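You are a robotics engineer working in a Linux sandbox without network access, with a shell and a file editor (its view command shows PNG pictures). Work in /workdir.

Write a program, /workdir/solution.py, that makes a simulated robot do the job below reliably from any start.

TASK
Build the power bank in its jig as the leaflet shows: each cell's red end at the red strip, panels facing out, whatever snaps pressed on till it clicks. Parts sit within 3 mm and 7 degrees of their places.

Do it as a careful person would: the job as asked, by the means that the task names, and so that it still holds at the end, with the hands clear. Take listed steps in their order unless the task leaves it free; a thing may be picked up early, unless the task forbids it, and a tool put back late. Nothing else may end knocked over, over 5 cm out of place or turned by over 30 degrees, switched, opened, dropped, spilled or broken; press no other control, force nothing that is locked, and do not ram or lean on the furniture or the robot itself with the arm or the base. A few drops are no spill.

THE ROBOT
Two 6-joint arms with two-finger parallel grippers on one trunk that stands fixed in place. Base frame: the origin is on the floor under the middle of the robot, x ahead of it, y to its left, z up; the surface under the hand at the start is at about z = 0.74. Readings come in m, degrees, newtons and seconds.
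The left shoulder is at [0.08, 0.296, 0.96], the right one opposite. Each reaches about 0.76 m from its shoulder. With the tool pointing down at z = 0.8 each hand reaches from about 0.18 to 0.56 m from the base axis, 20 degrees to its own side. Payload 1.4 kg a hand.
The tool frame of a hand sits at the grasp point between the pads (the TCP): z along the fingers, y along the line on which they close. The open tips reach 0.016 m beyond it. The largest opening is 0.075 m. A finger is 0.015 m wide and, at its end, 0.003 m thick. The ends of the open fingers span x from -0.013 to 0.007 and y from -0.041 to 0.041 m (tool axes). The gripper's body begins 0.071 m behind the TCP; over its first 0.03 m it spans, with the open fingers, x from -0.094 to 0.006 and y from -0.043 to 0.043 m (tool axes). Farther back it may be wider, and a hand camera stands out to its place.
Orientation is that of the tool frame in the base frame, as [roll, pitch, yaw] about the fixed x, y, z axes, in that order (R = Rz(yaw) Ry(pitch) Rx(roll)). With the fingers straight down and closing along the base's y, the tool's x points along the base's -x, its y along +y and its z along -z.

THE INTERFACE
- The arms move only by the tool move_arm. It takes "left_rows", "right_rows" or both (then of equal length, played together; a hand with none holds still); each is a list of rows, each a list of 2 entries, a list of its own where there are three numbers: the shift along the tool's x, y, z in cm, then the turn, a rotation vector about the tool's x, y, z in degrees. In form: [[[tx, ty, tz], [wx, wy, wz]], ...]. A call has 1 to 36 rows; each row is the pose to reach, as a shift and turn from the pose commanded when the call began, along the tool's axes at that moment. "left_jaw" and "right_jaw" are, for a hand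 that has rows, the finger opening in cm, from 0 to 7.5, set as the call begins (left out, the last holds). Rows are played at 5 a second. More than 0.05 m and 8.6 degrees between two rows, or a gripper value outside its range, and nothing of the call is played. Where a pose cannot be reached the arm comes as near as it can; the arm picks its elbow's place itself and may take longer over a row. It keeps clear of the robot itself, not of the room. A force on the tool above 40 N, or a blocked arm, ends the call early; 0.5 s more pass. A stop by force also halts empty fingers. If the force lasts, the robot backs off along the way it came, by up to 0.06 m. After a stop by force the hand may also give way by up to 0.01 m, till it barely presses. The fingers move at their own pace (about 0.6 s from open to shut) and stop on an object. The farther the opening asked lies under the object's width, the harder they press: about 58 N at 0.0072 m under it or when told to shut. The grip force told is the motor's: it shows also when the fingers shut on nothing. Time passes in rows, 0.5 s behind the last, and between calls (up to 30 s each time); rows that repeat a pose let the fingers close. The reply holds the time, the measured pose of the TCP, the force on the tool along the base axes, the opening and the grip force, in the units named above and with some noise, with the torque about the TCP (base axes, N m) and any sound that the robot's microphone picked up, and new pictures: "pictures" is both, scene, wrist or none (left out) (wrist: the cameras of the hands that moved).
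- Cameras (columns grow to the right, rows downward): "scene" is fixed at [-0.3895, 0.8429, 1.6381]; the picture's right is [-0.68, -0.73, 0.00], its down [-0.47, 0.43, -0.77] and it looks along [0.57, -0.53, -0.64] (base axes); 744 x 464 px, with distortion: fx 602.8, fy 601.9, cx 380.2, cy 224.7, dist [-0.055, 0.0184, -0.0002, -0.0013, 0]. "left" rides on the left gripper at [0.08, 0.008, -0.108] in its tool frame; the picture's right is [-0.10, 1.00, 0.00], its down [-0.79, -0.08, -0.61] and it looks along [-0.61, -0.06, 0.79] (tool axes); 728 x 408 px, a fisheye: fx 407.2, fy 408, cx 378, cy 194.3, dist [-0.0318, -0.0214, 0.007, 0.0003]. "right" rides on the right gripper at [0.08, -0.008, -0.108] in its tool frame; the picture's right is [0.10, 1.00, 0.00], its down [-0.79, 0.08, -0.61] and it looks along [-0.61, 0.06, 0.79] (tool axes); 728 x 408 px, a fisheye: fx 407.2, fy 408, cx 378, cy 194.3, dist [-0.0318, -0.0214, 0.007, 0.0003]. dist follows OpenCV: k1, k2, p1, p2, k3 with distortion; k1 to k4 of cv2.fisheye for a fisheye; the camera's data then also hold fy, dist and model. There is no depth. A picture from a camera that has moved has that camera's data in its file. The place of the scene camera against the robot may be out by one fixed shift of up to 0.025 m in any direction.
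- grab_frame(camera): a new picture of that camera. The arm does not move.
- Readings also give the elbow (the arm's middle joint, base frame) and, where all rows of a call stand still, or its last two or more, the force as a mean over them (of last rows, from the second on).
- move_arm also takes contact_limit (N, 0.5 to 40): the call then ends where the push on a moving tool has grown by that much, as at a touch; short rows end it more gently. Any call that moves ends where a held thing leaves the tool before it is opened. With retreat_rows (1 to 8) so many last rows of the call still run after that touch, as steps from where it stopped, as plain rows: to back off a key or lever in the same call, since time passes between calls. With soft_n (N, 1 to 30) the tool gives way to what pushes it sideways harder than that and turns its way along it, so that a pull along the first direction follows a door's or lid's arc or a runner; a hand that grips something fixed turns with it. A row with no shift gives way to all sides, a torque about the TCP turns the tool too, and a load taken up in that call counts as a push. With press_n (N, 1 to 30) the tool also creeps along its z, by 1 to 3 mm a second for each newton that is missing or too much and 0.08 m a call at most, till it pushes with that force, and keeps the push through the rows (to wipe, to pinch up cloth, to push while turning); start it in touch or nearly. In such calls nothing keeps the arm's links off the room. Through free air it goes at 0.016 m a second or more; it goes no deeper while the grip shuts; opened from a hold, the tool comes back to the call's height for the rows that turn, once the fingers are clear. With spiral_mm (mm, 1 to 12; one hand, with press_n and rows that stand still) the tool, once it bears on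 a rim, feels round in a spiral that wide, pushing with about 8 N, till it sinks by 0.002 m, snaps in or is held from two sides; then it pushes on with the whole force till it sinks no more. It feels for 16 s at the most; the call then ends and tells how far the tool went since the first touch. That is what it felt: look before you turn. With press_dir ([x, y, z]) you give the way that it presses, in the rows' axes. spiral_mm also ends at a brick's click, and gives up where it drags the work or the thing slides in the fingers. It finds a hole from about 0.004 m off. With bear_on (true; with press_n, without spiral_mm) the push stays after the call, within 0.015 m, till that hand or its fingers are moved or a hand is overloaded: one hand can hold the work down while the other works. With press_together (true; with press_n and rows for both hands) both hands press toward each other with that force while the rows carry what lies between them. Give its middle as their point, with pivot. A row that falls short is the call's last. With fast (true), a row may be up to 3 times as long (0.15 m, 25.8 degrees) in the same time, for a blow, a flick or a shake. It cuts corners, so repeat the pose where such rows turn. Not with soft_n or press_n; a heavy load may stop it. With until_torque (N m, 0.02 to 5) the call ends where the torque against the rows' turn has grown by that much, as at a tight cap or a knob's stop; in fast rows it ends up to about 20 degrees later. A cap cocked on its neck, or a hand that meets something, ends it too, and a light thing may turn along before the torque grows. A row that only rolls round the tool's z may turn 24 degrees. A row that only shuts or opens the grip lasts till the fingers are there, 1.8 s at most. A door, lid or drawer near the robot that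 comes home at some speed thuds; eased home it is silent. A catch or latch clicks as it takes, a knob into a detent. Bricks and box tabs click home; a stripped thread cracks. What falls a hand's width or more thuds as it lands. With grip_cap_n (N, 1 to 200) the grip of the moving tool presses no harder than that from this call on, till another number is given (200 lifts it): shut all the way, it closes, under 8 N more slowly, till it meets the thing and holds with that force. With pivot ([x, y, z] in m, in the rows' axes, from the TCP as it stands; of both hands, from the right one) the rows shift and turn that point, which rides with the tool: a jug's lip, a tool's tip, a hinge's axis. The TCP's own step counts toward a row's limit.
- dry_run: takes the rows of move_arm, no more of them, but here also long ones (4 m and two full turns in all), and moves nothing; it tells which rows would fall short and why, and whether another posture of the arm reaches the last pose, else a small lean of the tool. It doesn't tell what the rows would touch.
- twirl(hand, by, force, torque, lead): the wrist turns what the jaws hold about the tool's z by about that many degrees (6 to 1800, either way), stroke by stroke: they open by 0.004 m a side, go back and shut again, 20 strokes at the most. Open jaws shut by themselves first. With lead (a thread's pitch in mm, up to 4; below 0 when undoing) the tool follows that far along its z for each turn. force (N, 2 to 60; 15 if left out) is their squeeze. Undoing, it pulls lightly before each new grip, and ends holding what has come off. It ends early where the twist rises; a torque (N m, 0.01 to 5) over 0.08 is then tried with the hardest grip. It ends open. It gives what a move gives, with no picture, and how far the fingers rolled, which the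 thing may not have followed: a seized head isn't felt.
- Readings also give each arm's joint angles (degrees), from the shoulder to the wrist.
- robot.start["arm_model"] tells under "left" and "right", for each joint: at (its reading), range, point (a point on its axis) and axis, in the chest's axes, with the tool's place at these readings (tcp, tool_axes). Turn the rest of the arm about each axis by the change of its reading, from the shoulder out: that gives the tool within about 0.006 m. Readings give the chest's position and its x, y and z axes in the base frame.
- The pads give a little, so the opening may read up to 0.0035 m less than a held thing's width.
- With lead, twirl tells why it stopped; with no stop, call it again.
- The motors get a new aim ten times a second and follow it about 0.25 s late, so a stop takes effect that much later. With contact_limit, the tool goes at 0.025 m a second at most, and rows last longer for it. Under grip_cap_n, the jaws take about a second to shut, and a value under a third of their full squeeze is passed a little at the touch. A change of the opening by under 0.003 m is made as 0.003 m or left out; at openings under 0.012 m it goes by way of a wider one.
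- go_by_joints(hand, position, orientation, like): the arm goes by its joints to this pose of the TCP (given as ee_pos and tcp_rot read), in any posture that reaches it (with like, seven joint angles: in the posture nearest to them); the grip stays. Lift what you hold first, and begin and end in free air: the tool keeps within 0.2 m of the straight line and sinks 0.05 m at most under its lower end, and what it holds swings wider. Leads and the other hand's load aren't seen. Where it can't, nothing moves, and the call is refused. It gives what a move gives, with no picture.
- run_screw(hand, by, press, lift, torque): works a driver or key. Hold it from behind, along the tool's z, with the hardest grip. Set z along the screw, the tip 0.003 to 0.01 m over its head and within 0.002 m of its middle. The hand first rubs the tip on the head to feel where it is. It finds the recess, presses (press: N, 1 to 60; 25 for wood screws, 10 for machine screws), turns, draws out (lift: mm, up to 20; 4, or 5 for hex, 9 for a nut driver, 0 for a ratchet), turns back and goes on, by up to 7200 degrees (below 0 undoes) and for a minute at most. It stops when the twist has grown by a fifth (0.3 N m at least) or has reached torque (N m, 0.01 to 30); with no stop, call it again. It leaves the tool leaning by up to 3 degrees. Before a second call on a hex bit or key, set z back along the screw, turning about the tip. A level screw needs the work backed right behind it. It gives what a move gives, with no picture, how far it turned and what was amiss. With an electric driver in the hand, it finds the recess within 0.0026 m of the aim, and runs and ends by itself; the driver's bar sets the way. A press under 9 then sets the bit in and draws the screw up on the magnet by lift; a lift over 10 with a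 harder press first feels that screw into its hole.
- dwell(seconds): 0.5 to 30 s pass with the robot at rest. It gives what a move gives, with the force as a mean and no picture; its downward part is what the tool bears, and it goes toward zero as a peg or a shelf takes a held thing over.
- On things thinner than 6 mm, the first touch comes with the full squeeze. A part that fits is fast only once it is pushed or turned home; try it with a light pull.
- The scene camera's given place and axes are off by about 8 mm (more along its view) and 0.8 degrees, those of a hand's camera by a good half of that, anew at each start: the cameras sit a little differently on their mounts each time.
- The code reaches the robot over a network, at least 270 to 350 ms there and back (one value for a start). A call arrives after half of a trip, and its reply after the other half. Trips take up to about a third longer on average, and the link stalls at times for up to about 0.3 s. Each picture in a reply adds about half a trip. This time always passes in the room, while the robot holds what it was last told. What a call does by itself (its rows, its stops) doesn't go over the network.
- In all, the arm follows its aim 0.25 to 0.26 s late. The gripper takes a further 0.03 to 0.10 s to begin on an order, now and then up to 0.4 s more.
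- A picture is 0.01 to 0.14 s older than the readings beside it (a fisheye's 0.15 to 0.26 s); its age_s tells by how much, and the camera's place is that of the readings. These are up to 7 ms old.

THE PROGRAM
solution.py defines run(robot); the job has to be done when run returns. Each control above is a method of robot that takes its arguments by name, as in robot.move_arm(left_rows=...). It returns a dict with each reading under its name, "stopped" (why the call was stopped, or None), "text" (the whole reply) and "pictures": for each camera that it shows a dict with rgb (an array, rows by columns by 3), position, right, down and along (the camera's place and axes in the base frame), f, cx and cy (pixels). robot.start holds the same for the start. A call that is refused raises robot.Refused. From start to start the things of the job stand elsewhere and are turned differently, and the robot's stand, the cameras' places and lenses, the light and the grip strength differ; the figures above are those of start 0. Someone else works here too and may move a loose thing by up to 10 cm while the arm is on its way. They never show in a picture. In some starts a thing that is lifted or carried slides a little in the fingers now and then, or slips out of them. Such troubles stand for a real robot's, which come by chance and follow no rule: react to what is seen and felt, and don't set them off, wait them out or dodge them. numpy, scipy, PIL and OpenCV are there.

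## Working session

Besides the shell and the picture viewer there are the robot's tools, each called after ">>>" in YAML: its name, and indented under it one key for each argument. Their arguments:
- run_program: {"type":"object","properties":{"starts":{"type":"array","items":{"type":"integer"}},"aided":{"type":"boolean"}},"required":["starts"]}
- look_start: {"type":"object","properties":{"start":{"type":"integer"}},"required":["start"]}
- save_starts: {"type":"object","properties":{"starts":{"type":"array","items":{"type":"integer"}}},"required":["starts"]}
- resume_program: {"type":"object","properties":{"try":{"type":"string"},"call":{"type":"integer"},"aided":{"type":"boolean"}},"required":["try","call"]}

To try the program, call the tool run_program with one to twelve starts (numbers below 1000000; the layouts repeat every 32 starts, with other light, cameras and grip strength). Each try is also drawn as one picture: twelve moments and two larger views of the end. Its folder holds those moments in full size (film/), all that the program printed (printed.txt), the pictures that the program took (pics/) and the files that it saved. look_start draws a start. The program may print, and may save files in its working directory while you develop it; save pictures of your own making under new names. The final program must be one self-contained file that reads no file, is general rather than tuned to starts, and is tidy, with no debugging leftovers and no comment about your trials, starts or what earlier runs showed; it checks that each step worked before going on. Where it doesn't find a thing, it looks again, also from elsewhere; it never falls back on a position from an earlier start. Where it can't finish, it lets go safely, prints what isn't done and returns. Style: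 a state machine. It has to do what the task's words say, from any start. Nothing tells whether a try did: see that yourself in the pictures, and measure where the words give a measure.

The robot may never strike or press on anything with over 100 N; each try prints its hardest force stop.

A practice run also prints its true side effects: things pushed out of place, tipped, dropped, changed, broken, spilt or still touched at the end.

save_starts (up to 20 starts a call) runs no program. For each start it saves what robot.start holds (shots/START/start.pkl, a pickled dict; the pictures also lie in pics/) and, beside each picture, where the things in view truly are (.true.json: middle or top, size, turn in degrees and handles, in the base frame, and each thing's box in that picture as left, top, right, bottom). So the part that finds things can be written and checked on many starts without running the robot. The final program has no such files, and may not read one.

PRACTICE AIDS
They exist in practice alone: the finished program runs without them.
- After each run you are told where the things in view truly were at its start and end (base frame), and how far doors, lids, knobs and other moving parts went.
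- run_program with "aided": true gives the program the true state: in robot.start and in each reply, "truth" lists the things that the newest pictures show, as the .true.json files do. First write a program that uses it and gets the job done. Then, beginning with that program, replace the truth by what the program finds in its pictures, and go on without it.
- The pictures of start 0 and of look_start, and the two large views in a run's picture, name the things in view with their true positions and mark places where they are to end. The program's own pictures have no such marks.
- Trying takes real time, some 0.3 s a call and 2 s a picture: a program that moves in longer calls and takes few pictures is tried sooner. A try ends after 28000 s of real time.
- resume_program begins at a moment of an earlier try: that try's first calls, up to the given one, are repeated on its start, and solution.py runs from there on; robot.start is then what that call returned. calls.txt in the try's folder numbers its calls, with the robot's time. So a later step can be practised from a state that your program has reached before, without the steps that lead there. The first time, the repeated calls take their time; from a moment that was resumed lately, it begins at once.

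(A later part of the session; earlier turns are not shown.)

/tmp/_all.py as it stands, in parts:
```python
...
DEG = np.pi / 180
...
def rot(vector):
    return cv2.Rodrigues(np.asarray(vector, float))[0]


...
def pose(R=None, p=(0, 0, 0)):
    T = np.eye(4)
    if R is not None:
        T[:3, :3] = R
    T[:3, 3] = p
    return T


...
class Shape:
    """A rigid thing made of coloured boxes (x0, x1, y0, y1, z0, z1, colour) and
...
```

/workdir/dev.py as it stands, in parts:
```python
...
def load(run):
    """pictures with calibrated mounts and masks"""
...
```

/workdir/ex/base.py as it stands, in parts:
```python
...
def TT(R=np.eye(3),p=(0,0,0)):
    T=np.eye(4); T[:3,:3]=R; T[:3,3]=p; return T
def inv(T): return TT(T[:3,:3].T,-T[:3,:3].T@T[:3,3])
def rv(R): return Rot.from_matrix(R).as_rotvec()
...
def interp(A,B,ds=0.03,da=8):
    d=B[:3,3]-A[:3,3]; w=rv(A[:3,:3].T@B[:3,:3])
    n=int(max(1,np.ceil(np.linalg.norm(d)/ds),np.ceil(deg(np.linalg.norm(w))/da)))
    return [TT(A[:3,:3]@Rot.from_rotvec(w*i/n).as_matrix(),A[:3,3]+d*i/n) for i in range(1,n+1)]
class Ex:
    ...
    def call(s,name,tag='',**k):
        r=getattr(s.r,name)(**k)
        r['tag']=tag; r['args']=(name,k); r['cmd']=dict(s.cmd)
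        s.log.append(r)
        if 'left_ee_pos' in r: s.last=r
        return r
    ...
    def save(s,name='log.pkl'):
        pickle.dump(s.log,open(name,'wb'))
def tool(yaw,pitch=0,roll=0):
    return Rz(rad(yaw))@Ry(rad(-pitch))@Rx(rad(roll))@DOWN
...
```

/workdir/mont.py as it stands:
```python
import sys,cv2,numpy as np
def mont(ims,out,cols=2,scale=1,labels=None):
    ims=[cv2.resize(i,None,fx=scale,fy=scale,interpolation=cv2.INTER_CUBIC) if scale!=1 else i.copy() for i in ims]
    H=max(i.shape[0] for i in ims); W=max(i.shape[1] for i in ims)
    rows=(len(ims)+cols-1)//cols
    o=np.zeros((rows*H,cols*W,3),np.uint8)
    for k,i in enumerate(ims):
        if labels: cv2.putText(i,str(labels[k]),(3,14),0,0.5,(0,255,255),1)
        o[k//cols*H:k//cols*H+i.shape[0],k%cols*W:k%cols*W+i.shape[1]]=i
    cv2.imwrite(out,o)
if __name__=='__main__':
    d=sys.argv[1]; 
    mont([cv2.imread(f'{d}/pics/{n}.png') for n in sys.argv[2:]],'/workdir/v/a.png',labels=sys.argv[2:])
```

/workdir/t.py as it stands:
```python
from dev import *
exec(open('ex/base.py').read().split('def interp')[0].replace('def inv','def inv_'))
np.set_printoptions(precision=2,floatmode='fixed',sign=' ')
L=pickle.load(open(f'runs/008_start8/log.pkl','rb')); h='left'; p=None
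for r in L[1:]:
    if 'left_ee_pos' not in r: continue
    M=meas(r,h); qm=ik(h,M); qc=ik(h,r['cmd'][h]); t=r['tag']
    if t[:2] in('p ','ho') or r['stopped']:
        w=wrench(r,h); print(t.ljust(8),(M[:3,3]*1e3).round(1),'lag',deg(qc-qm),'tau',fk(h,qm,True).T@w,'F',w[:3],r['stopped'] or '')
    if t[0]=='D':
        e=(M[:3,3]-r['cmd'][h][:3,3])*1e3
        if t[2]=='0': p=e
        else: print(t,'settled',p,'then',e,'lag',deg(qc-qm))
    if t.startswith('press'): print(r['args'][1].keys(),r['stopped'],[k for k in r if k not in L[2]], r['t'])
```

```bash
cd /workdir && sed -i "s/if t\[0\]=='D'/if t[:1]=='D'/" t.py && python t.py
```

```text
hover    [300.00  -0.50 772.10] lag [ 0.01  0.19  0.20 -0.39  0.00  0.31] tau [-0.10  0.16  0.15  0.05  0.03 -0.03] F [-0.40  0.00 -0.30] 
p 0.76   [300.30  -1.40 762.60] lag [ 0.05  0.20  0.34 -0.41 -0.06  0.25] tau [ 0.28 -1.03 -1.02 -0.35 -0.07 -0.00] F [ 1.80 -1.10  1.90] 
p 0.75   [301.10  -1.30 758.20] lag [-0.05  0.83  0.65 -1.35 -0.06  0.25] tau [-0.18 -1.02 -0.39  0.17  0.12 -0.01] F [-0.60  0.00  2.90] 
p 0.74   [301.20  -1.40 757.40] lag [-0.05  2.01  0.89 -2.78 -0.06  0.25] tau [ 0.03 -2.72 -1.18  0.35  0.04 -0.01] F [-0.20  0.30  7.50] 
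p 0.73   [301.10  -1.60 756.40] lag [-0.04  3.13  1.17 -4.27 -0.09  0.26] tau [-0.22 -4.08 -1.08  1.16  0.20  0.00] F [-2.30  1.90 12.60] 
p 0.72   [301.00  -1.40 756.00] lag [-0.02  4.31  1.47 -5.97 -0.07  0.18] tau [-0.15 -5.81 -1.95  1.30  0.21  0.00] F [-2.00  1.80 17.20] 
p 0.7    [301.20  -1.60 754.50] lag [-0.05  6.43  2.27 -9.50 -0.17 -0.05] tau [ 0.13 -8.34 -2.60  2.08  0.15  0.04] F [-2.50  3.50 25.00] 
p 0.68   [300.20  -1.10 751.10] lag [ -0.01   8.34   2.86 -13.02  -0.21  -0.02] tau [  0.20 -10.80  -3.45   2.64   0.22   0.07] F [-2.70  4.10 32.10] 
p 0.66   [ 297.00    3.20  761.10] lag [ -0.34  11.59   3.91 -19.70  -0.99  -0.59] tau [ 0.00 -0.74 -0.56 -0.06  0.03  0.03] F [ 0.70 -0.70  1.70] stopped in row 6 (left hand): the force on the tool passed its limit at 41 N (the readings are from after the stop); the commanded pose is now the measured one
hover    [305.90  -3.30 860.80] lag [ -0.43   4.33  14.13 -20.86  -0.38  -0.65] tau [ 0.09 -0.10 -0.18 -0.10 -0.07  0.02] F [ 0.60 -0.30  0.20] 
dict_keys(['left_rows', 'press_n']) None ['left_mean force', 'right_mean force', "left joints allow a turn about the tool's z of", 'stops so far'] 54.8
dict_keys(['left_rows', 'press_n']) None ['left_mean force', 'right_mean force', "left joints allow a turn about the tool's z of", 'stops so far'] 61.5
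hover    [300.20  -0.30 778.70] lag [-0.10  0.52  0.02 -0.35 -0.25 -0.00] tau [ 0.12  0.12 -0.00 -0.05 -0.01  0.01] F [ 0.40  0.00 -0.40] 
contact  [ 299.00    0.00  768.50] lag [ 0.00  6.12  1.32 -7.79 -0.23  0.10] tau [-0.16 -0.25 -1.68 -1.42  0.06 -0.03] F [ 3.30 -4.50 -2.20] stopped in row 4 (left hand): the force on the tool changed by as much as was asked; the commanded pose now lies on the row's line, as far along as the tool got
Da1 settled [-2.70  0.03 -2.10] then [-0.60 -0.17 -0.20] lag [ 0.02 -0.39  0.66 -0.56 -0.10  0.02]
Da1 settled [-0.56  0.28 -0.60] then [-2.06  0.78 -2.80] lag [ 0.02 -0.15 -0.45 -0.00 -0.10 -0.08]
Da1 settled [-0.76  0.15  0.20] then [ 0.24 -0.85  3.00] lag [ 0.07 -0.07  0.84 -0.67 -0.00  0.07]
Da1 settled [-0.52 -0.89  0.20] then [-1.52 -0.59 -1.00] lag [ 0.18 -0.10 -0.09 -0.11  0.10  0.18]
Da1 settled [-1.49  1.16 -2.70] then [-1.19  0.06 -1.00] lag [ 0.13  0.09 -0.44  0.14  0.20  0.13]
Da1 settled [ 1.19 -0.27  1.60] then [ 0.19 -0.27  0.80] lag [ 0.05 -0.13  0.42 -0.30  0.10  0.05]
Db1 settled [ 1.60 -1.12  3.10] then [ 0.50 -0.32  2.50] lag [-0.01  0.15  0.33 -0.27  0.00  0.09]
Db1 settled [-0.82  0.63 -2.40] then [-0.52  0.23 -1.10] lag [ 0.05  0.05 -0.35  0.21  0.10 -0.05]
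Db1 settled [-1.02 -1.43 -1.00] then [-1.42  0.27 -2.80] lag [ 0.00 -0.35 -0.06 -0.09 -0.10  0.20]
Db1 settled [ 0.55 -0.47  2.00] then [-1.45 -0.17 -0.60] lag [ 0.11 -0.23  0.24 -0.41  0.00  0.01]
Db1 settled [-0.09  0.03  0.60] then [-0.59  0.23  0.60] lag [-0.02 -0.09  0.27 -0.38 -0.10 -0.02]
Db1 settled [-0.24 -0.21 -0.20] then [-2.04  0.09 -1.30] lag [ 0.15 -0.14 -0.12 -0.24  0.10  0.05]
Dc1 settled [-0.21 -0.78 -0.20] then [-1.61  0.02 -1.90] lag [ 0.09 -0.16 -0.19 -0.05  0.00  0.09]
Dc1 settled [-0.33  0.19 -1.20] then [-0.73  1.19 -0.40] lag [-0.09 -0.03 -0.09 -0.18 -0.00  0.11]
Dc1 settled [ 1.13 -1.38  3.10] then [-1.87  0.02 -2.20] lag [ 0.08 -0.44  0.24 -0.40 -0.10 -0.02]
Dc1 settled [-0.06  0.34 -0.90] then [-0.66  0.74 -0.10] lag [-0.03  0.20 -0.42  0.12 -0.00 -0.13]
Dc1 settled [-0.76 -0.36 -1.20] then [-1.96 -0.16 -1.10] lag [ 0.16 -0.06 -0.20 -0.14  0.10  0.16]
Dc1 settled [-0.96 -0.32 -1.00] then [-0.06 -0.32  1.20] lag [ 0.06 -0.19  0.63 -0.54  0.10  0.16]
Dd1 settled [ 0.02 -0.38 -0.60] then [-0.78  0.22 -1.10] lag [ 0.06 -0.03 -0.22  0.05  0.10  0.06]
Dd1 settled [-0.64  0.33 -0.10] then [ 0.46 -0.27  0.00] lag [ 0.03  0.14 -0.24  0.30  0.10  0.03]
Dd1 settled [-0.56 -0.36  0.10] then [ 0.34 -1.06  0.80] lag [ 0.09 -0.14  0.46 -0.22 -0.00 -0.01]
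Dd1 settled [-0.18 -0.63  0.60] then [-0.98 -0.03 -1.90] lag [ 0.02  0.02 -0.50  0.28 -0.10  0.12]
Dd1 settled [-0.06 -0.84  0.90] then [ 0.34 -0.64  0.50] lag [ 0.05  0.10 -0.05  0.15 -0.00 -0.05]
Dd1 settled [-0.23  0.26 -1.30] then [-0.43  0.26 -0.20] lag [ 0.02 -0.16  0.22 -0.26  0.10  0.12]
```

```bash
cd /workdir && cat > ex/e6.py <<'E'
def run(robot):
    e=Ex(robot)
    V=[(0.27,0.39,0.97,24,-5,7.5),(0.24,0.26,0.95,-10,-20,4.5),(0.36,0.18,0.97,-10,-3,0),(0.44,0.18,0.93,-3,25,0),(0.40,0.50,0.95,-20,8,0)]
    for k,(x,y,z,yaw,pitch,w) in enumerate(V):
        Ts={h:TT(tool(yaw*s,pitch),[x,y*s,z]) for h,s in(('left',1),('right',-1))}
        if k==0:
            for h in sorted(Ts,key=lambda h:-abs(e.cmd[h][1,3])):
                T=Ts[h]; e.cmd[h]=T
                e.call('go_by_joints','sync',hand=h,position=T[:3,3].tolist(),orientation=Rot.from_matrix(T[:3,:3]).as_euler('xyz',degrees=True).tolist())
        P={h:interp(e.cmd[h],Ts[h],0.04)+[Ts[h]]*2 for h in Ts}; n=max(len(p) for p in P.values()); kw={}
        for h in Ts:
            p=P[h]+[Ts[h]]*(n-len(P[h])); D=[inv(e.cmd[h])@T for T in p]
            kw[h+'_rows']=[[(d[:3,3]*100).tolist(),deg(rv(d[:3,:3])).tolist()] for d in D]; kw[h+'_jaw']=w; e.cmd[h]=Ts[h]
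        r=e.call('move_arm',f'ov{k}',pictures='wrist',**kw)
        if r['stopped'] or any('reach' in k for k in r): print(k,r['stopped'])
    e.save()
E
cat ex/base.py ex/e6.py > solution.py
```

```text
(no output)
```

>>> run_program:
  starts: [1,2,6,9,13,16,17,20,24,30]
  aided: true

```text
start 1: the program ran to its end; ended at 16 s after 7 calls; force stops 0; side effects: none; picture: runs/009_start1/film.png
truly, at the start (base frame, m): black contact strip middle [0.533, 0.4, 0.757], turned -90.0 degrees; red contact strip middle [0.579, 0.4, 0.757], turned -90.0 degrees; white lamp panel middle [0.326, -0.162, 0.76], turned -68.0 degrees; orange port panel middle [0.344, -0.209, 0.76], turned -68.0 degrees; green circuit board middle [0.368, -0.269, 0.761], turned -68.0 degrees; green cell middle [0.534, 0.631, 0.749], turned -112.0 degrees; green cell middle [0.459, 0.472, 0.758], turned -90.0 degrees; green cell middle [0.405, 0.424, 0.755], turned 95.0 degrees; green cell middle [0.245, 0.233, 0.749], turned -32.0 degrees; green cell middle [0.459, 0.328, 0.758], turned -90.0 degrees; green cell middle [0.449, 0.242, 0.751], turned -105.0 degrees; charge display middle [0.344, -0.237, 0.755], turned -66.0 degrees; yellow cell bar middle [0.44, -0.246, 0.758], turned -68.0 degrees; yellow cell bar middle [0.484, -0.229, 0.758], turned -68.0 degrees; power bank lid middle [0.615, 0.125, 0.762], turned -94.0 degrees; red lamp button middle [0.36, -0.039, 0.745], turned 41.0 degrees
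truly, at the end (base frame, m): black contact strip middle [0.533, 0.4, 0.757], turned -90.0 degrees; red contact strip middle [0.579, 0.4, 0.757], turned -90.0 degrees; white lamp panel middle [0.326, -0.162, 0.76], turned -68.0 degrees; orange port panel middle [0.344, -0.209, 0.76], turned -68.0 degrees; green circuit board middle [0.368, -0.269, 0.761], turned -68.0 degrees; green cell middle [0.534, 0.631, 0.749], turned -112.0 degrees; green cell middle [0.459, 0.472, 0.758], turned -90.0 degrees; green cell middle [0.405, 0.424, 0.755], turned 95.0 degrees; green cell middle [0.245, 0.233, 0.749], turned -32.0 degrees; green cell middle [0.459, 0.328, 0.758], turned -90.0 degrees; green cell middle [0.449, 0.242, 0.751], turned -105.0 degrees; charge display middle [0.344, -0.237, 0.755], turned -66.0 degrees; yellow cell bar middle [0.44, -0.246, 0.758], turned -68.0 degrees; yellow cell bar middle [0.484, -0.229, 0.758], turned -68.0 degrees; power bank lid middle [0.615, 0.125, 0.762], turned -94.0 degrees; red lamp button middle [0.36, -0.039, 0.745], turned 41.0 degrees

start 2: the program ran to its end; ended at 15 s after 7 calls; force stops 0; side effects: none; picture: runs/009_start2/film.png
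truly, at the start (base frame, m): black contact strip middle [0.54, 0.352, 0.757], turned -91.0 degrees; red contact strip middle [0.586, 0.351, 0.757], turned -91.0 degrees; white lamp panel middle [0.537, -0.148, 0.76], turned -105.0 degrees; orange port panel middle [0.524, -0.196, 0.76], turned -105.0 degrees; green circuit board middle [0.506, -0.259, 0.761], turned -105.0 degrees; green cell middle [0.494, 0.558, 0.749], turned 0.0 degrees; green cell middle [0.265, 0.402, 0.749], turned 97.0 degrees; green cell middle [0.358, 0.4, 0.749], turned 162.0 degrees; green cell middle [0.49, 0.35, 0.757], turned -122.0 degrees; green cell middle [0.329, 0.306, 0.749], turned 125.0 degrees; green cell middle [0.421, 0.172, 0.749], turned -92.0 degrees; charge display middle [0.543, -0.408, 0.755], turned -7.0 degrees; yellow cell bar middle [0.578, -0.283, 0.758], turned -105.0 degrees; yellow cell bar middle [0.624, -0.296, 0.758], turned -105.0 degrees; power bank lid middle [0.598, 0.048, 0.762], turned -86.0 degrees; red lamp button middle [0.655, -0.328, 0.747], turned 75.0 degrees
truly, at the end (base frame, m): black contact strip middle [0.54, 0.352, 0.757], turned -91.0 degrees; red contact strip middle [0.586, 0.351, 0.757], turned -91.0 degrees; white lamp panel middle [0.537, -0.148, 0.76], turned -105.0 degrees; orange port panel middle [0.524, -0.196, 0.76], turned -105.0 degrees; green circuit board middle [0.506, -0.259, 0.761], turned -105.0 degrees; green cell middle [0.494, 0.558, 0.749], turned 0.0 degrees; green cell middle [0.265, 0.402, 0.749], turned 97.0 degrees; green cell middle [0.358, 0.4, 0.749], turned 162.0 degrees; green cell middle [0.49, 0.35, 0.757], turned -122.0 degrees; green cell middle [0.329, 0.306, 0.749], turned 125.0 degrees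; green cell middle [0.421, 0.172, 0.749], turned -92.0 degrees; charge display middle [0.543, -0.408, 0.755], turned -7.0 degrees; yellow cell bar middle [0.578, -0.283, 0.758], turned -105.0 degrees; yellow cell bar middle [0.624, -0.296, 0.758], turned -105.0 degrees; power bank lid middle [0.598, 0.048, 0.762], turned -86.0 degrees; red lamp button middle [0.655, -0.328, 0.747], turned 75.0 degrees

start 6: the program ran to its end; ended at 15 s after 7 calls; force stops 0; side effects: none; picture: runs/009_start6/film.png
truly, at the start (base frame, m): black contact strip middle [0.586, 0.35, 0.757], turned -92.0 degrees; red contact strip middle [0.632, 0.349, 0.757], turned -92.0 degrees; white lamp panel middle [0.498, -0.176, 0.76], turned -89.0 degrees; orange port panel middle [0.499, -0.226, 0.76], turned -89.0 degrees; green circuit board middle [0.5, -0.291, 0.761], turned -89.0 degrees; green cell middle [0.588, 0.572, 0.749], turned 121.0 degrees; green cell middle [0.515, 0.425, 0.758], turned -92.0 degrees; green cell middle [0.513, 0.377, 0.758], turned -92.0 degrees; green cell middle [0.511, 0.329, 0.758], turned -92.0 degrees; green cell middle [0.543, 0.268, 0.758], turned 135.0 degrees; green cell middle [0.477, 0.19, 0.749], turned 53.0 degrees; charge display middle [0.305, -0.068, 0.747], turned 56.0 degrees; yellow cell bar middle [0.575, -0.294, 0.758], turned -89.0 degrees; yellow cell bar middle [0.623, -0.294, 0.758], turned -89.0 degrees; power bank lid middle [0.719, 0.061, 0.762], turned 86.0 degrees; red lamp button middle [0.592, -0.164, 0.753], turned 152.0 degrees
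truly, at the end (base frame, m): black contact strip middle [0.586, 0.35, 0.757], turned -92.0 degrees; red contact strip middle [0.632, 0.349, 0.757], turned -92.0 degrees; white lamp panel middle [0.498, -0.176, 0.76], turned -89.0 degrees; orange port panel middle [0.499, -0.226, 0.76], turned -89.0 degrees; green circuit board middle [0.5, -0.291, 0.761], turned -89.0 degrees; green cell middle [0.588, 0.572, 0.749], turned 121.0 degrees; green cell middle [0.515, 0.425, 0.758], turned -92.0 degrees; green cell middle [0.513, 0.377, 0.758], turned -92.0 degrees; green cell middle [0.511, 0.329, 0.758], turned -92.0 degrees; green cell middle [0.543, 0.268, 0.758], turned 135.0 degrees; green cell middle [0.477, 0.19, 0.749], turned 53.0 degrees; charge display middle [0.305, -0.068, 0.747], turned 56.0 degrees; yellow cell bar middle [0.575, -0.294, 0.758], turned -89.0 degrees; yellow cell bar middle [0.623, -0.294, 0.758], turned -89.0 degrees; power bank lid middle [0.719, 0.061, 0.762], turned 86.0 degrees; red lamp button middle [0.592, -0.164, 0.753], turned 152.0 degrees

start 9: the program ran to its end; ended at 16 s after 7 calls; force stops 0; side effects: none; picture: runs/009_start9/film.png
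truly, at the start (base frame, m): black contact strip middle [0.668, 0.361, 0.757], turned -93.0 degrees; red contact strip middle [0.714, 0.359, 0.757], turned -93.0 degrees; white lamp panel middle [0.464, -0.121, 0.76], turned -96.0 degrees; orange port panel middle [0.46, -0.171, 0.76], turned -96.0 degrees; green circuit board middle [0.453, -0.235, 0.761], turned -96.0 degrees; green cell middle [0.393, 0.461, 0.749], turned -160.0 degrees; green cell middle [0.618, 0.425, 0.76], turned -29.0 degrees; green cell middle [0.294, 0.346, 0.749], turned -171.0 degrees; green cell middle [0.593, 0.341, 0.758], turned -93.0 degrees; green cell middle [0.522, 0.303, 0.753], turned 73.0 degrees; green cell middle [0.4, 0.222, 0.749], turned -96.0 degrees; charge display middle [0.396, -0.428, 0.747], turned 147.0 degrees; yellow cell bar middle [0.527, -0.248, 0.758], turned -96.0 degrees; yellow cell bar middle [0.575, -0.252, 0.758], turned -96.0 degrees; power bank lid middle [0.678, 0.078, 0.762], turned 105.0 degrees; red lamp button middle [0.658, -0.164, 0.745], turned 139.0 degrees
truly, at the end (base frame, m): black contact strip middle [0.668, 0.361, 0.757], turned -93.0 degrees; red contact strip middle [0.714, 0.359, 0.757], turned -93.0 degrees; white lamp panel middle [0.464, -0.121, 0.76], turned -96.0 degrees; orange port panel middle [0.46, -0.171, 0.76], turned -96.0 degrees; green circuit board middle [0.453, -0.235, 0.761], turned -96.0 degrees; green cell middle [0.393, 0.461, 0.749], turned -160.0 degrees; green cell middle [0.618, 0.425, 0.76], turned -29.0 degrees; green cell middle [0.294, 0.346, 0.749], turned -171.0 degrees; green cell middle [0.593, 0.341, 0.758], turned -93.0 degrees; green cell middle [0.522, 0.303, 0.753], turned 73.0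 degrees; green cell middle [0.4, 0.222, 0.749], turned -96.0 degrees; charge display middle [0.396, -0.428, 0.747], turned 147.0 degrees; yellow cell bar middle [0.527, -0.248, 0.758], turned -96.0 degrees; yellow cell bar middle [0.575, -0.252, 0.758], turned -96.0 degrees; power bank lid middle [0.678, 0.078, 0.762], turned 105.0 degrees; red lamp button middle [0.658, -0.164, 0.745], turned 139.0 degrees

start 13: the program ran to its end; ended at 16 s after 7 calls; force stops 0; side effects: none; picture: runs/009_start13/film.png
truly, at the start (base frame, m): black contact strip middle [0.596, 0.331, 0.757], turned -92.0 degrees; red contact strip middle [0.642, 0.329, 0.757], turned -92.0 degrees; white lamp panel middle [0.38, -0.184, 0.76], turned -85.0 degrees; orange port panel middle [0.384, -0.233, 0.76], turned -85.0 degrees; green circuit board middle [0.39, -0.298, 0.761], turned -85.0 degrees; green cell middle [0.427, 0.509, 0.749], turned 97.0 degrees; green cell middle [0.38, 0.314, 0.749], turned 48.0 degrees; green cell middle [0.523, 0.357, 0.758], turned -92.0 degrees; green cell middle [0.465, 0.29, 0.755], turned 49.0 degrees; green cell middle [0.52, 0.261, 0.758], turned -92.0 degrees; green cell middle [0.568, 0.218, 0.758], turned -75.0 degrees; charge display middle [0.622, -0.358, 0.747], turned -66.0 degrees; yellow cell bar middle [0.465, -0.297, 0.758], turned -85.0 degrees; yellow cell bar middle [0.513, -0.293, 0.758], turned -85.0 degrees; power bank lid middle [0.6, 0.019, 0.762], turned -96.0 degrees; red lamp button middle [0.646, -0.16, 0.745], turned 73.0 degrees
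truly, at the end (base frame, m): black contact strip middle [0.596, 0.331, 0.757], turned -92.0 degrees; red contact strip middle [0.642, 0.329, 0.757], turned -92.0 degrees; white lamp panel middle [0.38, -0.184, 0.76], turned -85.0 degrees; orange port panel middle [0.384, -0.233, 0.76], turned -85.0 degrees; green circuit board middle [0.39, -0.298, 0.761], turned -85.0 degrees; green cell middle [0.427, 0.509, 0.749], turned 97.0 degrees; green cell middle [0.38, 0.314, 0.749], turned 48.0 degrees; green cell middle [0.523, 0.357, 0.758], turned -92.0 degrees; green cell middle [0.465, 0.29, 0.755], turned 49.0 degrees; green cell middle [0.52, 0.261, 0.758], turned -92.0 degrees; green cell middle [0.568, 0.218, 0.758], turned -75.0 degrees; charge display middle [0.622, -0.358, 0.747], turned -66.0 degrees; yellow cell bar middle [0.465, -0.297, 0.758], turned -85.0 degrees; yellow cell bar middle [0.513, -0.293, 0.758], turned -85.0 degrees; power bank lid middle [0.6, 0.019, 0.762], turned -96.0 degrees; red lamp button middle [0.646, -0.16, 0.745], turned 73.0 degrees

start 16: the program ran to its end; ended at 16 s after 7 calls; force stops 0; side effects: none; picture: runs/009_start16/film.png
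truly, at the start (base frame, m): black contact strip middle [0.534, 0.298, 0.757], turned -88.0 degrees; red contact strip middle [0.58, 0.299, 0.757], turned -88.0 degrees; white lamp panel middle [0.394, -0.198, 0.76], turned -78.0 degrees; orange port panel middle [0.405, -0.247, 0.76], turned -78.0 degrees; green circuit board middle [0.418, -0.31, 0.761], turned -78.0 degrees; green cell middle [0.226, 0.366, 0.749], turned 65.0 degrees; green cell middle [0.458, 0.368, 0.758], turned -88.0 degrees; green cell middle [0.519, 0.302, 0.757], turned -6.0 degrees; green cell middle [0.402, 0.271, 0.754], turned -90.0 degrees; green cell middle [0.486, 0.198, 0.757], turned -107.0 degrees; green cell middle [0.314, 0.162, 0.749], turned -92.0 degrees; charge display middle [0.422, -0.473, 0.747], turned -49.0 degrees; yellow cell bar middle [0.493, -0.3, 0.758], turned -78.0 degrees; yellow cell bar middle [0.54, -0.289, 0.758], turned -78.0 degrees; power bank lid middle [0.578, -0.01, 0.762], turned -82.0 degrees; red lamp button middle [0.228, -0.404, 0.745], turned 31.0 degrees
truly, at the end (base frame, m): black contact strip middle [0.534, 0.298, 0.757], turned -88.0 degrees; red contact strip middle [0.58, 0.299, 0.757], turned -88.0 degrees; white lamp panel middle [0.394, -0.198, 0.76], turned -78.0 degrees; orange port panel middle [0.405, -0.247, 0.76], turned -78.0 degrees; green circuit board middle [0.418, -0.31, 0.761], turned -78.0 degrees; green cell middle [0.226, 0.366, 0.749], turned 65.0 degrees; green cell middle [0.458, 0.368, 0.758], turned -88.0 degrees; green cell middle [0.519, 0.302, 0.757], turned -6.0 degrees; green cell middle [0.402, 0.271, 0.754], turned -90.0 degrees; green cell middle [0.486, 0.198, 0.757], turned -107.0 degrees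; green cell middle [0.314, 0.162, 0.749], turned -92.0 degrees; charge display middle [0.422, -0.473, 0.747], turned -49.0 degrees; yellow cell bar middle [0.493, -0.3, 0.758], turned -78.0 degrees; yellow cell bar middle [0.54, -0.289, 0.758], turned -78.0 degrees; power bank lid middle [0.578, -0.01, 0.762], turned -82.0 degrees; red lamp button middle [0.228, -0.404, 0.745], turned 31.0 degrees

start 17: the program ran to its end; ended at 16 s after 7 calls; force stops 0; side effects: none; picture: runs/009_start17/film.png
truly, at the start (base frame, m): black contact strip middle [0.533, 0.3, 0.757], turned -90.0 degrees; red contact strip middle [0.579, 0.3, 0.757], turned -90.0 degrees; white lamp panel middle [0.472, -0.193, 0.76], turned -90.0 degrees; orange port panel middle [0.472, -0.243, 0.76], turned -90.0 degrees; green circuit board middle [0.472, -0.308, 0.761], turned -90.0 degrees; green cell middle [0.383, 0.512, 0.749], turned 155.0 degrees; green cell middle [0.292, 0.265, 0.749], turned 33.0 degrees; green cell middle [0.449, 0.343, 0.757], turned -89.0 degrees; green cell middle [0.362, 0.322, 0.749], turned -43.0 degrees; green cell middle [0.459, 0.228, 0.758], turned -90.0 degrees; green cell middle [0.446, 0.132, 0.752], turned -119.0 degrees; charge display middle [0.337, -0.338, 0.747], turned -177.0 degrees; yellow cell bar middle [0.547, -0.314, 0.758], turned -90.0 degrees; yellow cell bar middle [0.595, -0.314, 0.758], turned -90.0 degrees; power bank lid middle [0.625, -0.034, 0.762], turned 88.0 degrees; red lamp button middle [0.294, -0.25, 0.745], turned 168.0 degrees
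truly, at the end (base frame, m): black contact strip middle [0.533, 0.3, 0.757], turned -90.0 degrees; red contact strip middle [0.579, 0.3, 0.757], turned -90.0 degrees; white lamp panel middle [0.472, -0.193, 0.76], turned -90.0 degrees; orange port panel middle [0.472, -0.243, 0.76], turned -90.0 degrees; green circuit board middle [0.472, -0.308, 0.761], turned -90.0 degrees; green cell middle [0.383, 0.512, 0.749], turned 155.0 degrees; green cell middle [0.292, 0.265, 0.749], turned 33.0 degrees; green cell middle [0.449, 0.343, 0.757], turned -89.0 degrees; green cell middle [0.362, 0.322, 0.749], turned -43.0 degrees; green cell middle [0.459, 0.228, 0.758], turned -90.0 degrees; green cell middle [0.446, 0.132, 0.752], turned -119.0 degrees; charge display middle [0.337, -0.338, 0.747], turned -177.0 degrees; yellow cell bar middle [0.547, -0.314, 0.758], turned -90.0 degrees; yellow cell bar middle [0.595, -0.314, 0.758], turned -90.0 degrees; power bank lid middle [0.625, -0.034, 0.762], turned 88.0 degrees; red lamp button middle [0.294, -0.25, 0.745], turned 168.0 degrees

start 20: the program ran to its end; ended at 15 s after 7 calls; force stops 0; side effects: none; picture: runs/009_start20/film.png
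truly, at the start (base frame, m): black contact strip middle [0.583, 0.4, 0.757], turned -90.0 degrees; red contact strip middle [0.629, 0.4, 0.757], turned -90.0 degrees; white lamp panel middle [0.509, -0.1, 0.76], turned -90.0 degrees; orange port panel middle [0.509, -0.15, 0.76], turned -90.0 degrees; green circuit board middle [0.509, -0.215, 0.761], turned -90.0 degrees; green cell middle [0.49, 0.606, 0.749], turned -73.0 degrees; green cell middle [0.509, 0.472, 0.758], turned -90.0 degrees; green cell middle [0.369, 0.354, 0.749], turned -26.0 degrees; green cell middle [0.509, 0.376, 0.758], turned -90.0 degrees; green cell middle [0.32, 0.24, 0.749], turned 15.0 degrees; green cell middle [0.411, 0.225, 0.749], turned 44.0 degrees; charge display middle [0.396, -0.189, 0.747], turned -112.0 degrees; yellow cell bar middle [0.584, -0.22, 0.758], turned -90.0 degrees; yellow cell bar middle [0.632, -0.22, 0.758], turned -90.0 degrees; power bank lid middle [0.662, 0.082, 0.762], turned -116.0 degrees; red lamp button middle [0.483, -0.412, 0.745], turned 77.0 degrees
truly, at the end (base frame, m): black contact strip middle [0.583, 0.4, 0.757], turned -90.0 degrees; red contact strip middle [0.629, 0.4, 0.757], turned -90.0 degrees; white lamp panel middle [0.509, -0.1, 0.76], turned -90.0 degrees; orange port panel middle [0.509, -0.15, 0.76], turned -90.0 degrees; green circuit board middle [0.509, -0.215, 0.761], turned -90.0 degrees; green cell middle [0.49, 0.606, 0.749], turned -73.0 degrees; green cell middle [0.509, 0.472, 0.758], turned -90.0 degrees; green cell middle [0.369, 0.354, 0.749], turned -26.0 degrees; green cell middle [0.509, 0.376, 0.758], turned -90.0 degrees; green cell middle [0.32, 0.24, 0.749], turned 15.0 degrees; green cell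 middle [0.411, 0.225, 0.749], turned 44.0 degrees; charge display middle [0.396, -0.189, 0.747], turned -112.0 degrees; yellow cell bar middle [0.584, -0.22, 0.758], turned -90.0 degrees; yellow cell bar middle [0.632, -0.22, 0.758], turned -90.0 degrees; power bank lid middle [0.662, 0.082, 0.762], turned -116.0 degrees; red lamp button middle [0.483, -0.412, 0.745], turned 77.0 degrees

start 24: the program ran to its end; ended at 15 s after 7 calls; force stops 0; side effects: none; picture: runs/009_start24/film.png
truly, at the start (base frame, m): black contact strip middle [0.503, 0.401, 0.757], turned -88.0 degrees; red contact strip middle [0.549, 0.402, 0.757], turned -88.0 degrees; white lamp panel middle [0.443, -0.102, 0.76], turned -91.0 degrees; orange port panel middle [0.442, -0.152, 0.76], turned -91.0 degrees; green circuit board middle [0.441, -0.217, 0.761], turned -91.0 degrees; green cell middle [0.341, 0.581, 0.749], turned 70.0 degrees; green cell middle [0.427, 0.471, 0.758], turned -88.0 degrees; green cell middle [0.429, 0.423, 0.758], turned -88.0 degrees; green cell middle [0.43, 0.375, 0.758], turned -88.0 degrees; green cell middle [0.407, 0.301, 0.758], turned -44.0 degrees; green cell middle [0.259, 0.19, 0.749], turned 44.0 degrees; charge display middle [0.336, -0.094, 0.747], turned -131.0 degrees; yellow cell bar middle [0.516, -0.223, 0.758], turned -91.0 degrees; yellow cell bar middle [0.564, -0.224, 0.758], turned -91.0 degrees; power bank lid middle [0.599, 0.103, 0.762], turned 84.0 degrees; red lamp button middle [0.43, -0.05, 0.75], turned 116.0 degrees
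truly, at the end (base frame, m): black contact strip middle [0.503, 0.401, 0.757], turned -88.0 degrees; red contact strip middle [0.549, 0.402, 0.757], turned -88.0 degrees; white lamp panel middle [0.443, -0.102, 0.76], turned -91.0 degrees; orange port panel middle [0.442, -0.152, 0.76], turned -91.0 degrees; green circuit board middle [0.441, -0.217, 0.761], turned -91.0 degrees; green cell middle [0.341, 0.581, 0.749], turned 70.0 degrees; green cell middle [0.427, 0.471, 0.758], turned -88.0 degrees; green cell middle [0.429, 0.423, 0.758], turned -88.0 degrees; green cell middle [0.43, 0.375, 0.758], turned -88.0 degrees; green cell middle [0.407, 0.301, 0.758], turned -44.0 degrees; green cell middle [0.259, 0.19, 0.749], turned 44.0 degrees; charge display middle [0.336, -0.094, 0.747], turned -131.0 degrees; yellow cell bar middle [0.516, -0.223, 0.758], turned -91.0 degrees; yellow cell bar middle [0.564, -0.224, 0.758], turned -91.0 degrees; power bank lid middle [0.599, 0.103, 0.762], turned 84.0 degrees; red lamp button middle [0.43, -0.05, 0.75], turned 116.0 degrees

start 30: the program ran to its end; ended at 15 s after 7 calls; force stops 0; side effects: none; picture: runs/009_start30/film.png
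truly, at the start (base frame, m): black contact strip middle [0.5, 0.42, 0.757], turned -89.0 degrees; red contact strip middle [0.546, 0.42, 0.757], turned -89.0 degrees; white lamp panel middle [0.349, -0.12, 0.76], turned -105.0 degrees; orange port panel middle [0.336, -0.169, 0.76], turned -105.0 degrees; green circuit board middle [0.319, -0.231, 0.761], turned -105.0 degrees; green cell middle [0.495, 0.626, 0.749], turned 68.0 degrees; green cell middle [0.426, 0.491, 0.758], turned -89.0 degrees; green cell middle [0.334, 0.476, 0.749], turned 34.0 degrees; green cell middle [0.24, 0.259, 0.749], turned 7.0 degrees; green cell middle [0.427, 0.347, 0.758], turned -89.0 degrees; green cell middle [0.461, 0.23, 0.749], turned 65.0 degrees; charge display middle [0.463, -0.339, 0.747], turned 163.0 degrees; yellow cell bar middle [0.391, -0.256, 0.758], turned -105.0 degrees; yellow cell bar middle [0.437, -0.268, 0.758], turned -105.0 degrees; power bank lid middle [0.603, 0.076, 0.762], turned 85.0 degrees; red lamp button middle [0.526, -0.27, 0.745], turned -62.0 degrees
truly, at the end (base frame, m): black contact strip middle [0.5, 0.42, 0.757], turned -89.0 degrees; red contact strip middle [0.546, 0.42, 0.757], turned -89.0 degrees; white lamp panel middle [0.349, -0.12, 0.76], turned -105.0 degrees; orange port panel middle [0.336, -0.169, 0.76], turned -105.0 degrees; green circuit board middle [0.319, -0.231, 0.761], turned -105.0 degrees; green cell middle [0.495, 0.626, 0.749], turned 68.0 degrees; green cell middle [0.426, 0.491, 0.758], turned -89.0 degrees; green cell middle [0.334, 0.476, 0.749], turned 34.0 degrees; green cell middle [0.24, 0.259, 0.749], turned 7.0 degrees; green cell middle [0.427, 0.347, 0.758], turned -89.0 degrees; green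 cell middle [0.461, 0.23, 0.749], turned 65.0 degrees; charge display middle [0.463, -0.339, 0.747], turned 163.0 degrees; yellow cell bar middle [0.391, -0.256, 0.758], turned -105.0 degrees; yellow cell bar middle [0.437, -0.268, 0.758], turned -105.0 degrees; power bank lid middle [0.603, 0.076, 0.762], turned 85.0 degrees; red lamp button middle [0.526, -0.27, 0.745], turned -62.0 degrees
```

```bash
cd /workdir && cat > src/d_models.py <<'E'


# ---------------------------------------------------------------- what the things look like (mm)
# All frames are turned like the housing's: x toward its port end, y toward its red side, z up.

GREY, FLOOR, METAL = (150, 152, 152), (122, 124, 124), (135, 126, 120)
WOOD, DARK_WOOD, PEG = (190, 140, 80), (125, 85, 48), (100, 65, 35)
RED, BLACK, WHITE, ORANGE = (185, 32, 26), (46, 44, 42), (208, 198, 185), (220, 100, 15)
GREEN, DARK_GREEN, YELLOW, BLUE, BRASS = (55, 160, 85), (25, 115, 55), (205, 175, 20), (40, 80, 140), (205, 160, 95)
BOTH = (-1, 1)
BAY, PITCH = -18.0, 22.17
BAYS = [BAY + (i - 2.5) * PITCH for i in range(6)]


def housing_shape():
    boxes = [(-108, 108, -40, 40, 6, 9, FLOOR), (-119, 119, -53.9, 53.9, 0, 6, DARK_WOOD)]
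    boxes += [(BAY + i * PITCH - 1.3, BAY + i * PITCH + 1.3, -32.5, 32.5, 9, 17.6, GREY) for i in range(-3, 4)]
    pins = []
    for s in BOTH:
        boxes += [(BAY - 3 * PITCH, BAY + 3 * PITCH, 22 * s, 31 * s, 9, 9.05, RED if s > 0 else BLACK),
                  (-108, 108, 37.05 * s, 40.05 * s, 6, 19.9, GREY), (63.5, 95.5, 15 * s, 24 * s, 9, 12.95, GREY)]
        pins.append((2, (71, 19.3 * s, 15.1), 1.6, 2.15, GREY))
        for e in BOTH:
            post, stop = BAY + 74 * e, BAY + 72 * e
            pins.append((2, (post, 16 * s, 29.6), 1.8, 1.9, GREY))
            boxes += [(post - 4, post + 4, 10 * s, 22 * s, 9, 27.7, GREY),
                      (stop - 1.35, stop + 1.35, 30.2 * s, 37.05 * s, 9, 17.5, GREY),
                      (106 * e, 108 * e, 26 * s, 37.05 * s, 9, 19.7, GREY),
                      (98.1 * e, 100.8 * e, 26 * s, 37.05 * s, 9, 19.7, GREY),
                      (100.8 * e, 106 * e, 30.6 * s, 37.05 * s, 9, 19.7, GREY),
                      (109.7 * e, 119.8 * e, 22.1 * s, 52.1 * s, 6, 13.2, DARK_WOOD),
                      (75.2 * e, 109.7 * e, 41.7 * s, 52.1 * s, 6, 13.2, DARK_WOOD)]
    return Shape(boxes, pins)


def cell_tray_shape():
    """Its origin lies on the table under the red strip's holder."""
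    boxes = [(-139.3, 139.3, -161, 28.1, 0, 8, WOOD)]
    for s in BOTH:
        for e in BOTH:
            boxes += [(48.2 * e, 62 * e, y + 2.4 * s, y + 10.3 * s, 8, 14.1, DARK_WOOD) for y in (0, -46)]
            for x in np.arange(-120, 121, 48) + 8.2 * s:
                boxes.append((x - 1.8, x + 1.8, 16.3 * e - 120, 27.7 * e - 120, 8, 11.2, PEG))
    return Shape(boxes)


def part_tray_shape():
    """Its origin lies on the table under the circuit board's holder."""
    boxes = [(-134.6, 144.4, -41, 148.3, 0, 8, WOOD)]
    for s in BOTH:
        boxes += [(5 + 45.2 * s, 5 + 54.9 * s, 61.7, 136.4, 8, 15.7, DARK_WOOD), (-10, 10, 7 * s, 15 * s, 8, 15.7, DARK_WOOD)]
        boxes += [(x + 2.7 * s, x + 10.5 * s, 16.1 * e, 27.9 * e, 8, 14.1, DARK_WOOD) for x in (-115, -65) for e in BOTH]
    return Shape(boxes)


def strip_shape(colour):
    pads = [(x - BAY - 4.5, x - BAY + 4.5, -1.85, 1.85, -5.2, 6.4, BRASS) for x in BAYS]
    return Shape([(-70, 70, -1.62, 1.62, -8.6, 8.6, colour)] + pads)


def cell_shape():
    return Shape(cylinders=[(1, (0, -4.95, 0), 8.9, 27.55, GREEN), (1, (0, 27.55, 0), 8.9, 4.95, RED),
                            (1, (0, -32.5, 0), 7, 0.05, (170, 130, 90)), (1, (0, 32.5, 0), 4.2, 0.05, (150, 110, 75))])


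def board_shape():
    boxes = [(-17, 17, -24, 24, -5, -3.6, DARK_GREEN), (-14.8, -3.2, -12.9, 12.9, -3.6, -0.6, BLACK)]
    boxes += [(2.8, 17, 2.25 * s, 16.7 * s, -3.6, 4.9, METAL) for s in BOTH]
    return Shape(boxes, [(2, (-9, 19.5 * s, -3.6), 2.46, 0.05, (110, 85, 60)) for s in BOTH], step=1.5)


def display_shape():
    return Shape([(-7, 7, -13.5, 13.5, -6.9, 6.9, WHITE), (-5.65, 5.65, -12.1, 12.1, 6.9, 6.95, (25, 30, 40))], step=1)


def panel_shape(colour):
    return Shape([(-1.8, 1.8, -30, 30, -12.1, 12.1, colour)], step=1.5)


def bar_shape():
    return Shape([(-80, 80, -6, 6, -2.5, 2.5, YELLOW)], [(2, (74.1 * s, 0, 2.5), 2.47, 0.05, (85, 70, 25)) for s in BOTH])


def lid_shape():
    boxes = [(-108, 108, -39.8, 39.8, -22, -6, BLUE), (-47.2, 47.2, -6.7, 6.7, 10.4, 19.2, BLACK),
             (62, 80, -15.4, 15.4, -6, -5.95, BLACK)]
    boxes += [(37.3 * s, 47.5 * s, -5.5, 5.5, -6, 10.4, BLUE) for s in BOTH]
    return Shape(boxes, [(2, (-78.2, 0, -3.3), 2.5, 2.7, WHITE)])


def button_shape():
    return Shape(cylinders=[(2, (0, 0, 0), 7.5, 5.35, RED)], step=1)
E
cat > src/e_kinematics.py <<'E'


# ---------------------------------------------------------------- the arms' geometry

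SHOULDER, UPPER_ARM, FOREARM, ELBOW_OFFSET, WRIST, HAND, TCP_OFFSET = 0.02, 0.264, 0.245, 0.06, 0.074, 0.1663, 0.0443
JOINT_LOW = np.array([-140, -88, 24, -88, -88, -118]) * DEG
JOINT_HIGH = np.array([140, 118, 175, 88, 88, 118]) * DEG
STIFFNESS = np.array([80, 78, 78, 11, 10, 10.0])
LINKS = [(Z, SHOULDER * X), (Y, UPPER_ARM * Z), (Y, FOREARM * Z - ELBOW_OFFSET * X), (Y, WRIST * Z), (X, 0 * Z),
         (Z, TCP_OFFSET * X + HAND * Z)]
LINK_WEIGHTS = np.array([0, 14.7, 9.8, 4.4, 3.9, 6.9])
DOWN = np.diag([-1.0, 1, -1])


def pointing(yaw, pitch=0.0, roll=0.0):
    """A tool's orientation (degrees): fingers down and camera toward the robot, then leant outward and turned."""
    return rot(Z * yaw * DEG) @ rot(-Y * pitch * DEG) @ rot(X * roll * DEG) @ DOWN


def chain(base, q):
    """The tool's pose, and each joint's place and axis."""
    R, p, places, axes = np.eye(3), base, [], []
    for (axis, link), angle in zip(LINKS, q):
        places.append(p)
        axes.append(R @ axis)
        R = R @ rot(axis * angle)
        p = p + R @ link
    return pose(R, p), np.array(places), np.array(axes)


def gravity_torques(base, q):
    T, places, axes = chain(base, q)
    centres = np.vstack([(places[:4] + places[1:5]) / 2, places[5] + 0.02 * T[:3, 2], places[5] + T[:3, :3] @ [0.02, 0, 0.06]])
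    moments = np.cumsum((centres * LINK_WEIGHTS[:, None])[::-1], 0)[::-1] - places * np.cumsum(LINK_WEIGHTS[::-1])[::-1, None]
    return axes[:, 1] * moments[:, 0] - axes[:, 0] * moments[:, 1]


def solve_joints(base, T):
    """Joint angles for one pose or an array of them; beyond reach the elbow's angle falls below its range."""
    R = T[..., :3, :3]
    wrist = T[..., :3, 3] - R @ LINKS[5][1] - base
    swing = np.arctan2(wrist[..., 1], wrist[..., 0])
    c, s = np.cos(swing)[..., None], np.sin(swing)[..., None]
    outward, sideways, upward = c * R[..., 0, :] + s * R[..., 1, :], c * R[..., 1, :] - s * R[..., 0, :], R[..., 2, :]
    lean = -np.arcsin(sideways[..., 2].clip(-1, 1))
    slope = np.arctan2(outward[..., 2], upward[..., 2]) % (2 * np.pi)
    spin = np.arctan2(sideways[..., 0], sideways[..., 1])
    out = np.hypot(wrist[..., 0], wrist[..., 1]) - SHOULDER - WRIST * np.sin(slope)
    rise = wrist[..., 2] - WRIST * np.cos(slope)
    forearm = np.hypot(FOREARM, ELBOW_OFFSET)
    bend = np.arccos(((out ** 2 + rise ** 2 - UPPER_ARM ** 2 - forearm ** 2) / (2 * UPPER_ARM * forearm)).clip(-1, 1))
    shoulder = np.arctan2(out, rise) - np.arctan2(forearm * np.sin(bend), UPPER_ARM + forearm * np.cos(bend))
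    elbow = bend + np.arctan2(ELBOW_OFFSET, FOREARM)
    return np.stack([swing, shoulder, elbow, slope - shoulder - elbow, lean, spin], -1)


def leeway(q):
    """How far the joints are from their limits."""
    return np.minimum(q - JOINT_LOW, JOINT_HIGH - q).min(-1)
E
cat > t.py <<'E'
from dev import *
g={}; exec(open('ex/base.py').read().split('def meas')[0],g); exec(open('kcal.py').read().split("def chain")[1].split("G=np")[0].join(["h='left'\ndef chain",""]),g)
rng=np.random.default_rng(0); b=g['BASE']['left']
for i in range(3):
    q=np.array([0,40,90,45,0,0])*DEG+rng.normal(size=6)*.4
    T=chain(b,q)[0]; print(abs(T-g['fk']('left',q)).max(),abs(solve_joints(b,T)-q).max(),gravity_torques(b,q),g['grav'](q))
L=pickle.load(open('runs/009_start1/log.pkl','rb')); print(L[0]['chest position'],[k for k in L[0]]); 
for s in range(32): print(pickle.load(open(f'shots/{s}/start.pkl','rb'))['chest position'][2],end=' ')
E
python t.py
```

```text
0.0 6.661338147750939e-16 [ 0.      8.7765  3.64   -0.3612  0.1225 -0.0255] [ 0.      8.7831  3.643  -0.3603  0.1221 -0.0254]
0.0 2.220446049250313e-16 [ 0.     12.3915  4.8715  0.5632  0.1087 -0.031 ] [ 0.     12.3989  4.8735  0.5631  0.1084 -0.0309]
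1.1102230246251565e-16 1.3322676295501878e-15 [ 0.     11.0373  6.1404  1.1118  0.0508 -0.0025] [ 0.     11.0424  6.1421  1.1109  0.0506 -0.0025]
[-0.0002, 0.0, 0.9602] ['stopped', 'text', 't', 'left_ee_pos', 'left_tcp_rot', 'left_contact_force', 'left_ft_torque', 'left_width', 'left_gripper_force', 'left_joint angles', 'left_elbow', 'right_ee_pos', 'right_tcp_rot', 'right_contact_force', 'right_ft_torque', 'right_width', 'right_gripper_force', 'right_joint angles', 'right_elbow', 'chest position', 'chest axes', 'truth', 'pictures', 'arm_model']
0.96 0.9602 0.9599 0.96 0.9602 0.9599 0.9599 0.9599 0.9599 0.96 0.96 0.96 0.9599 0.9601 0.9602 0.9598 0.9601 0.9601 0.9603 0.96 0.96 0.96 0.96 0.9599 0.9599 0.96 0.96 0.9601 0.96 0.96 0.96 0.9599 
```

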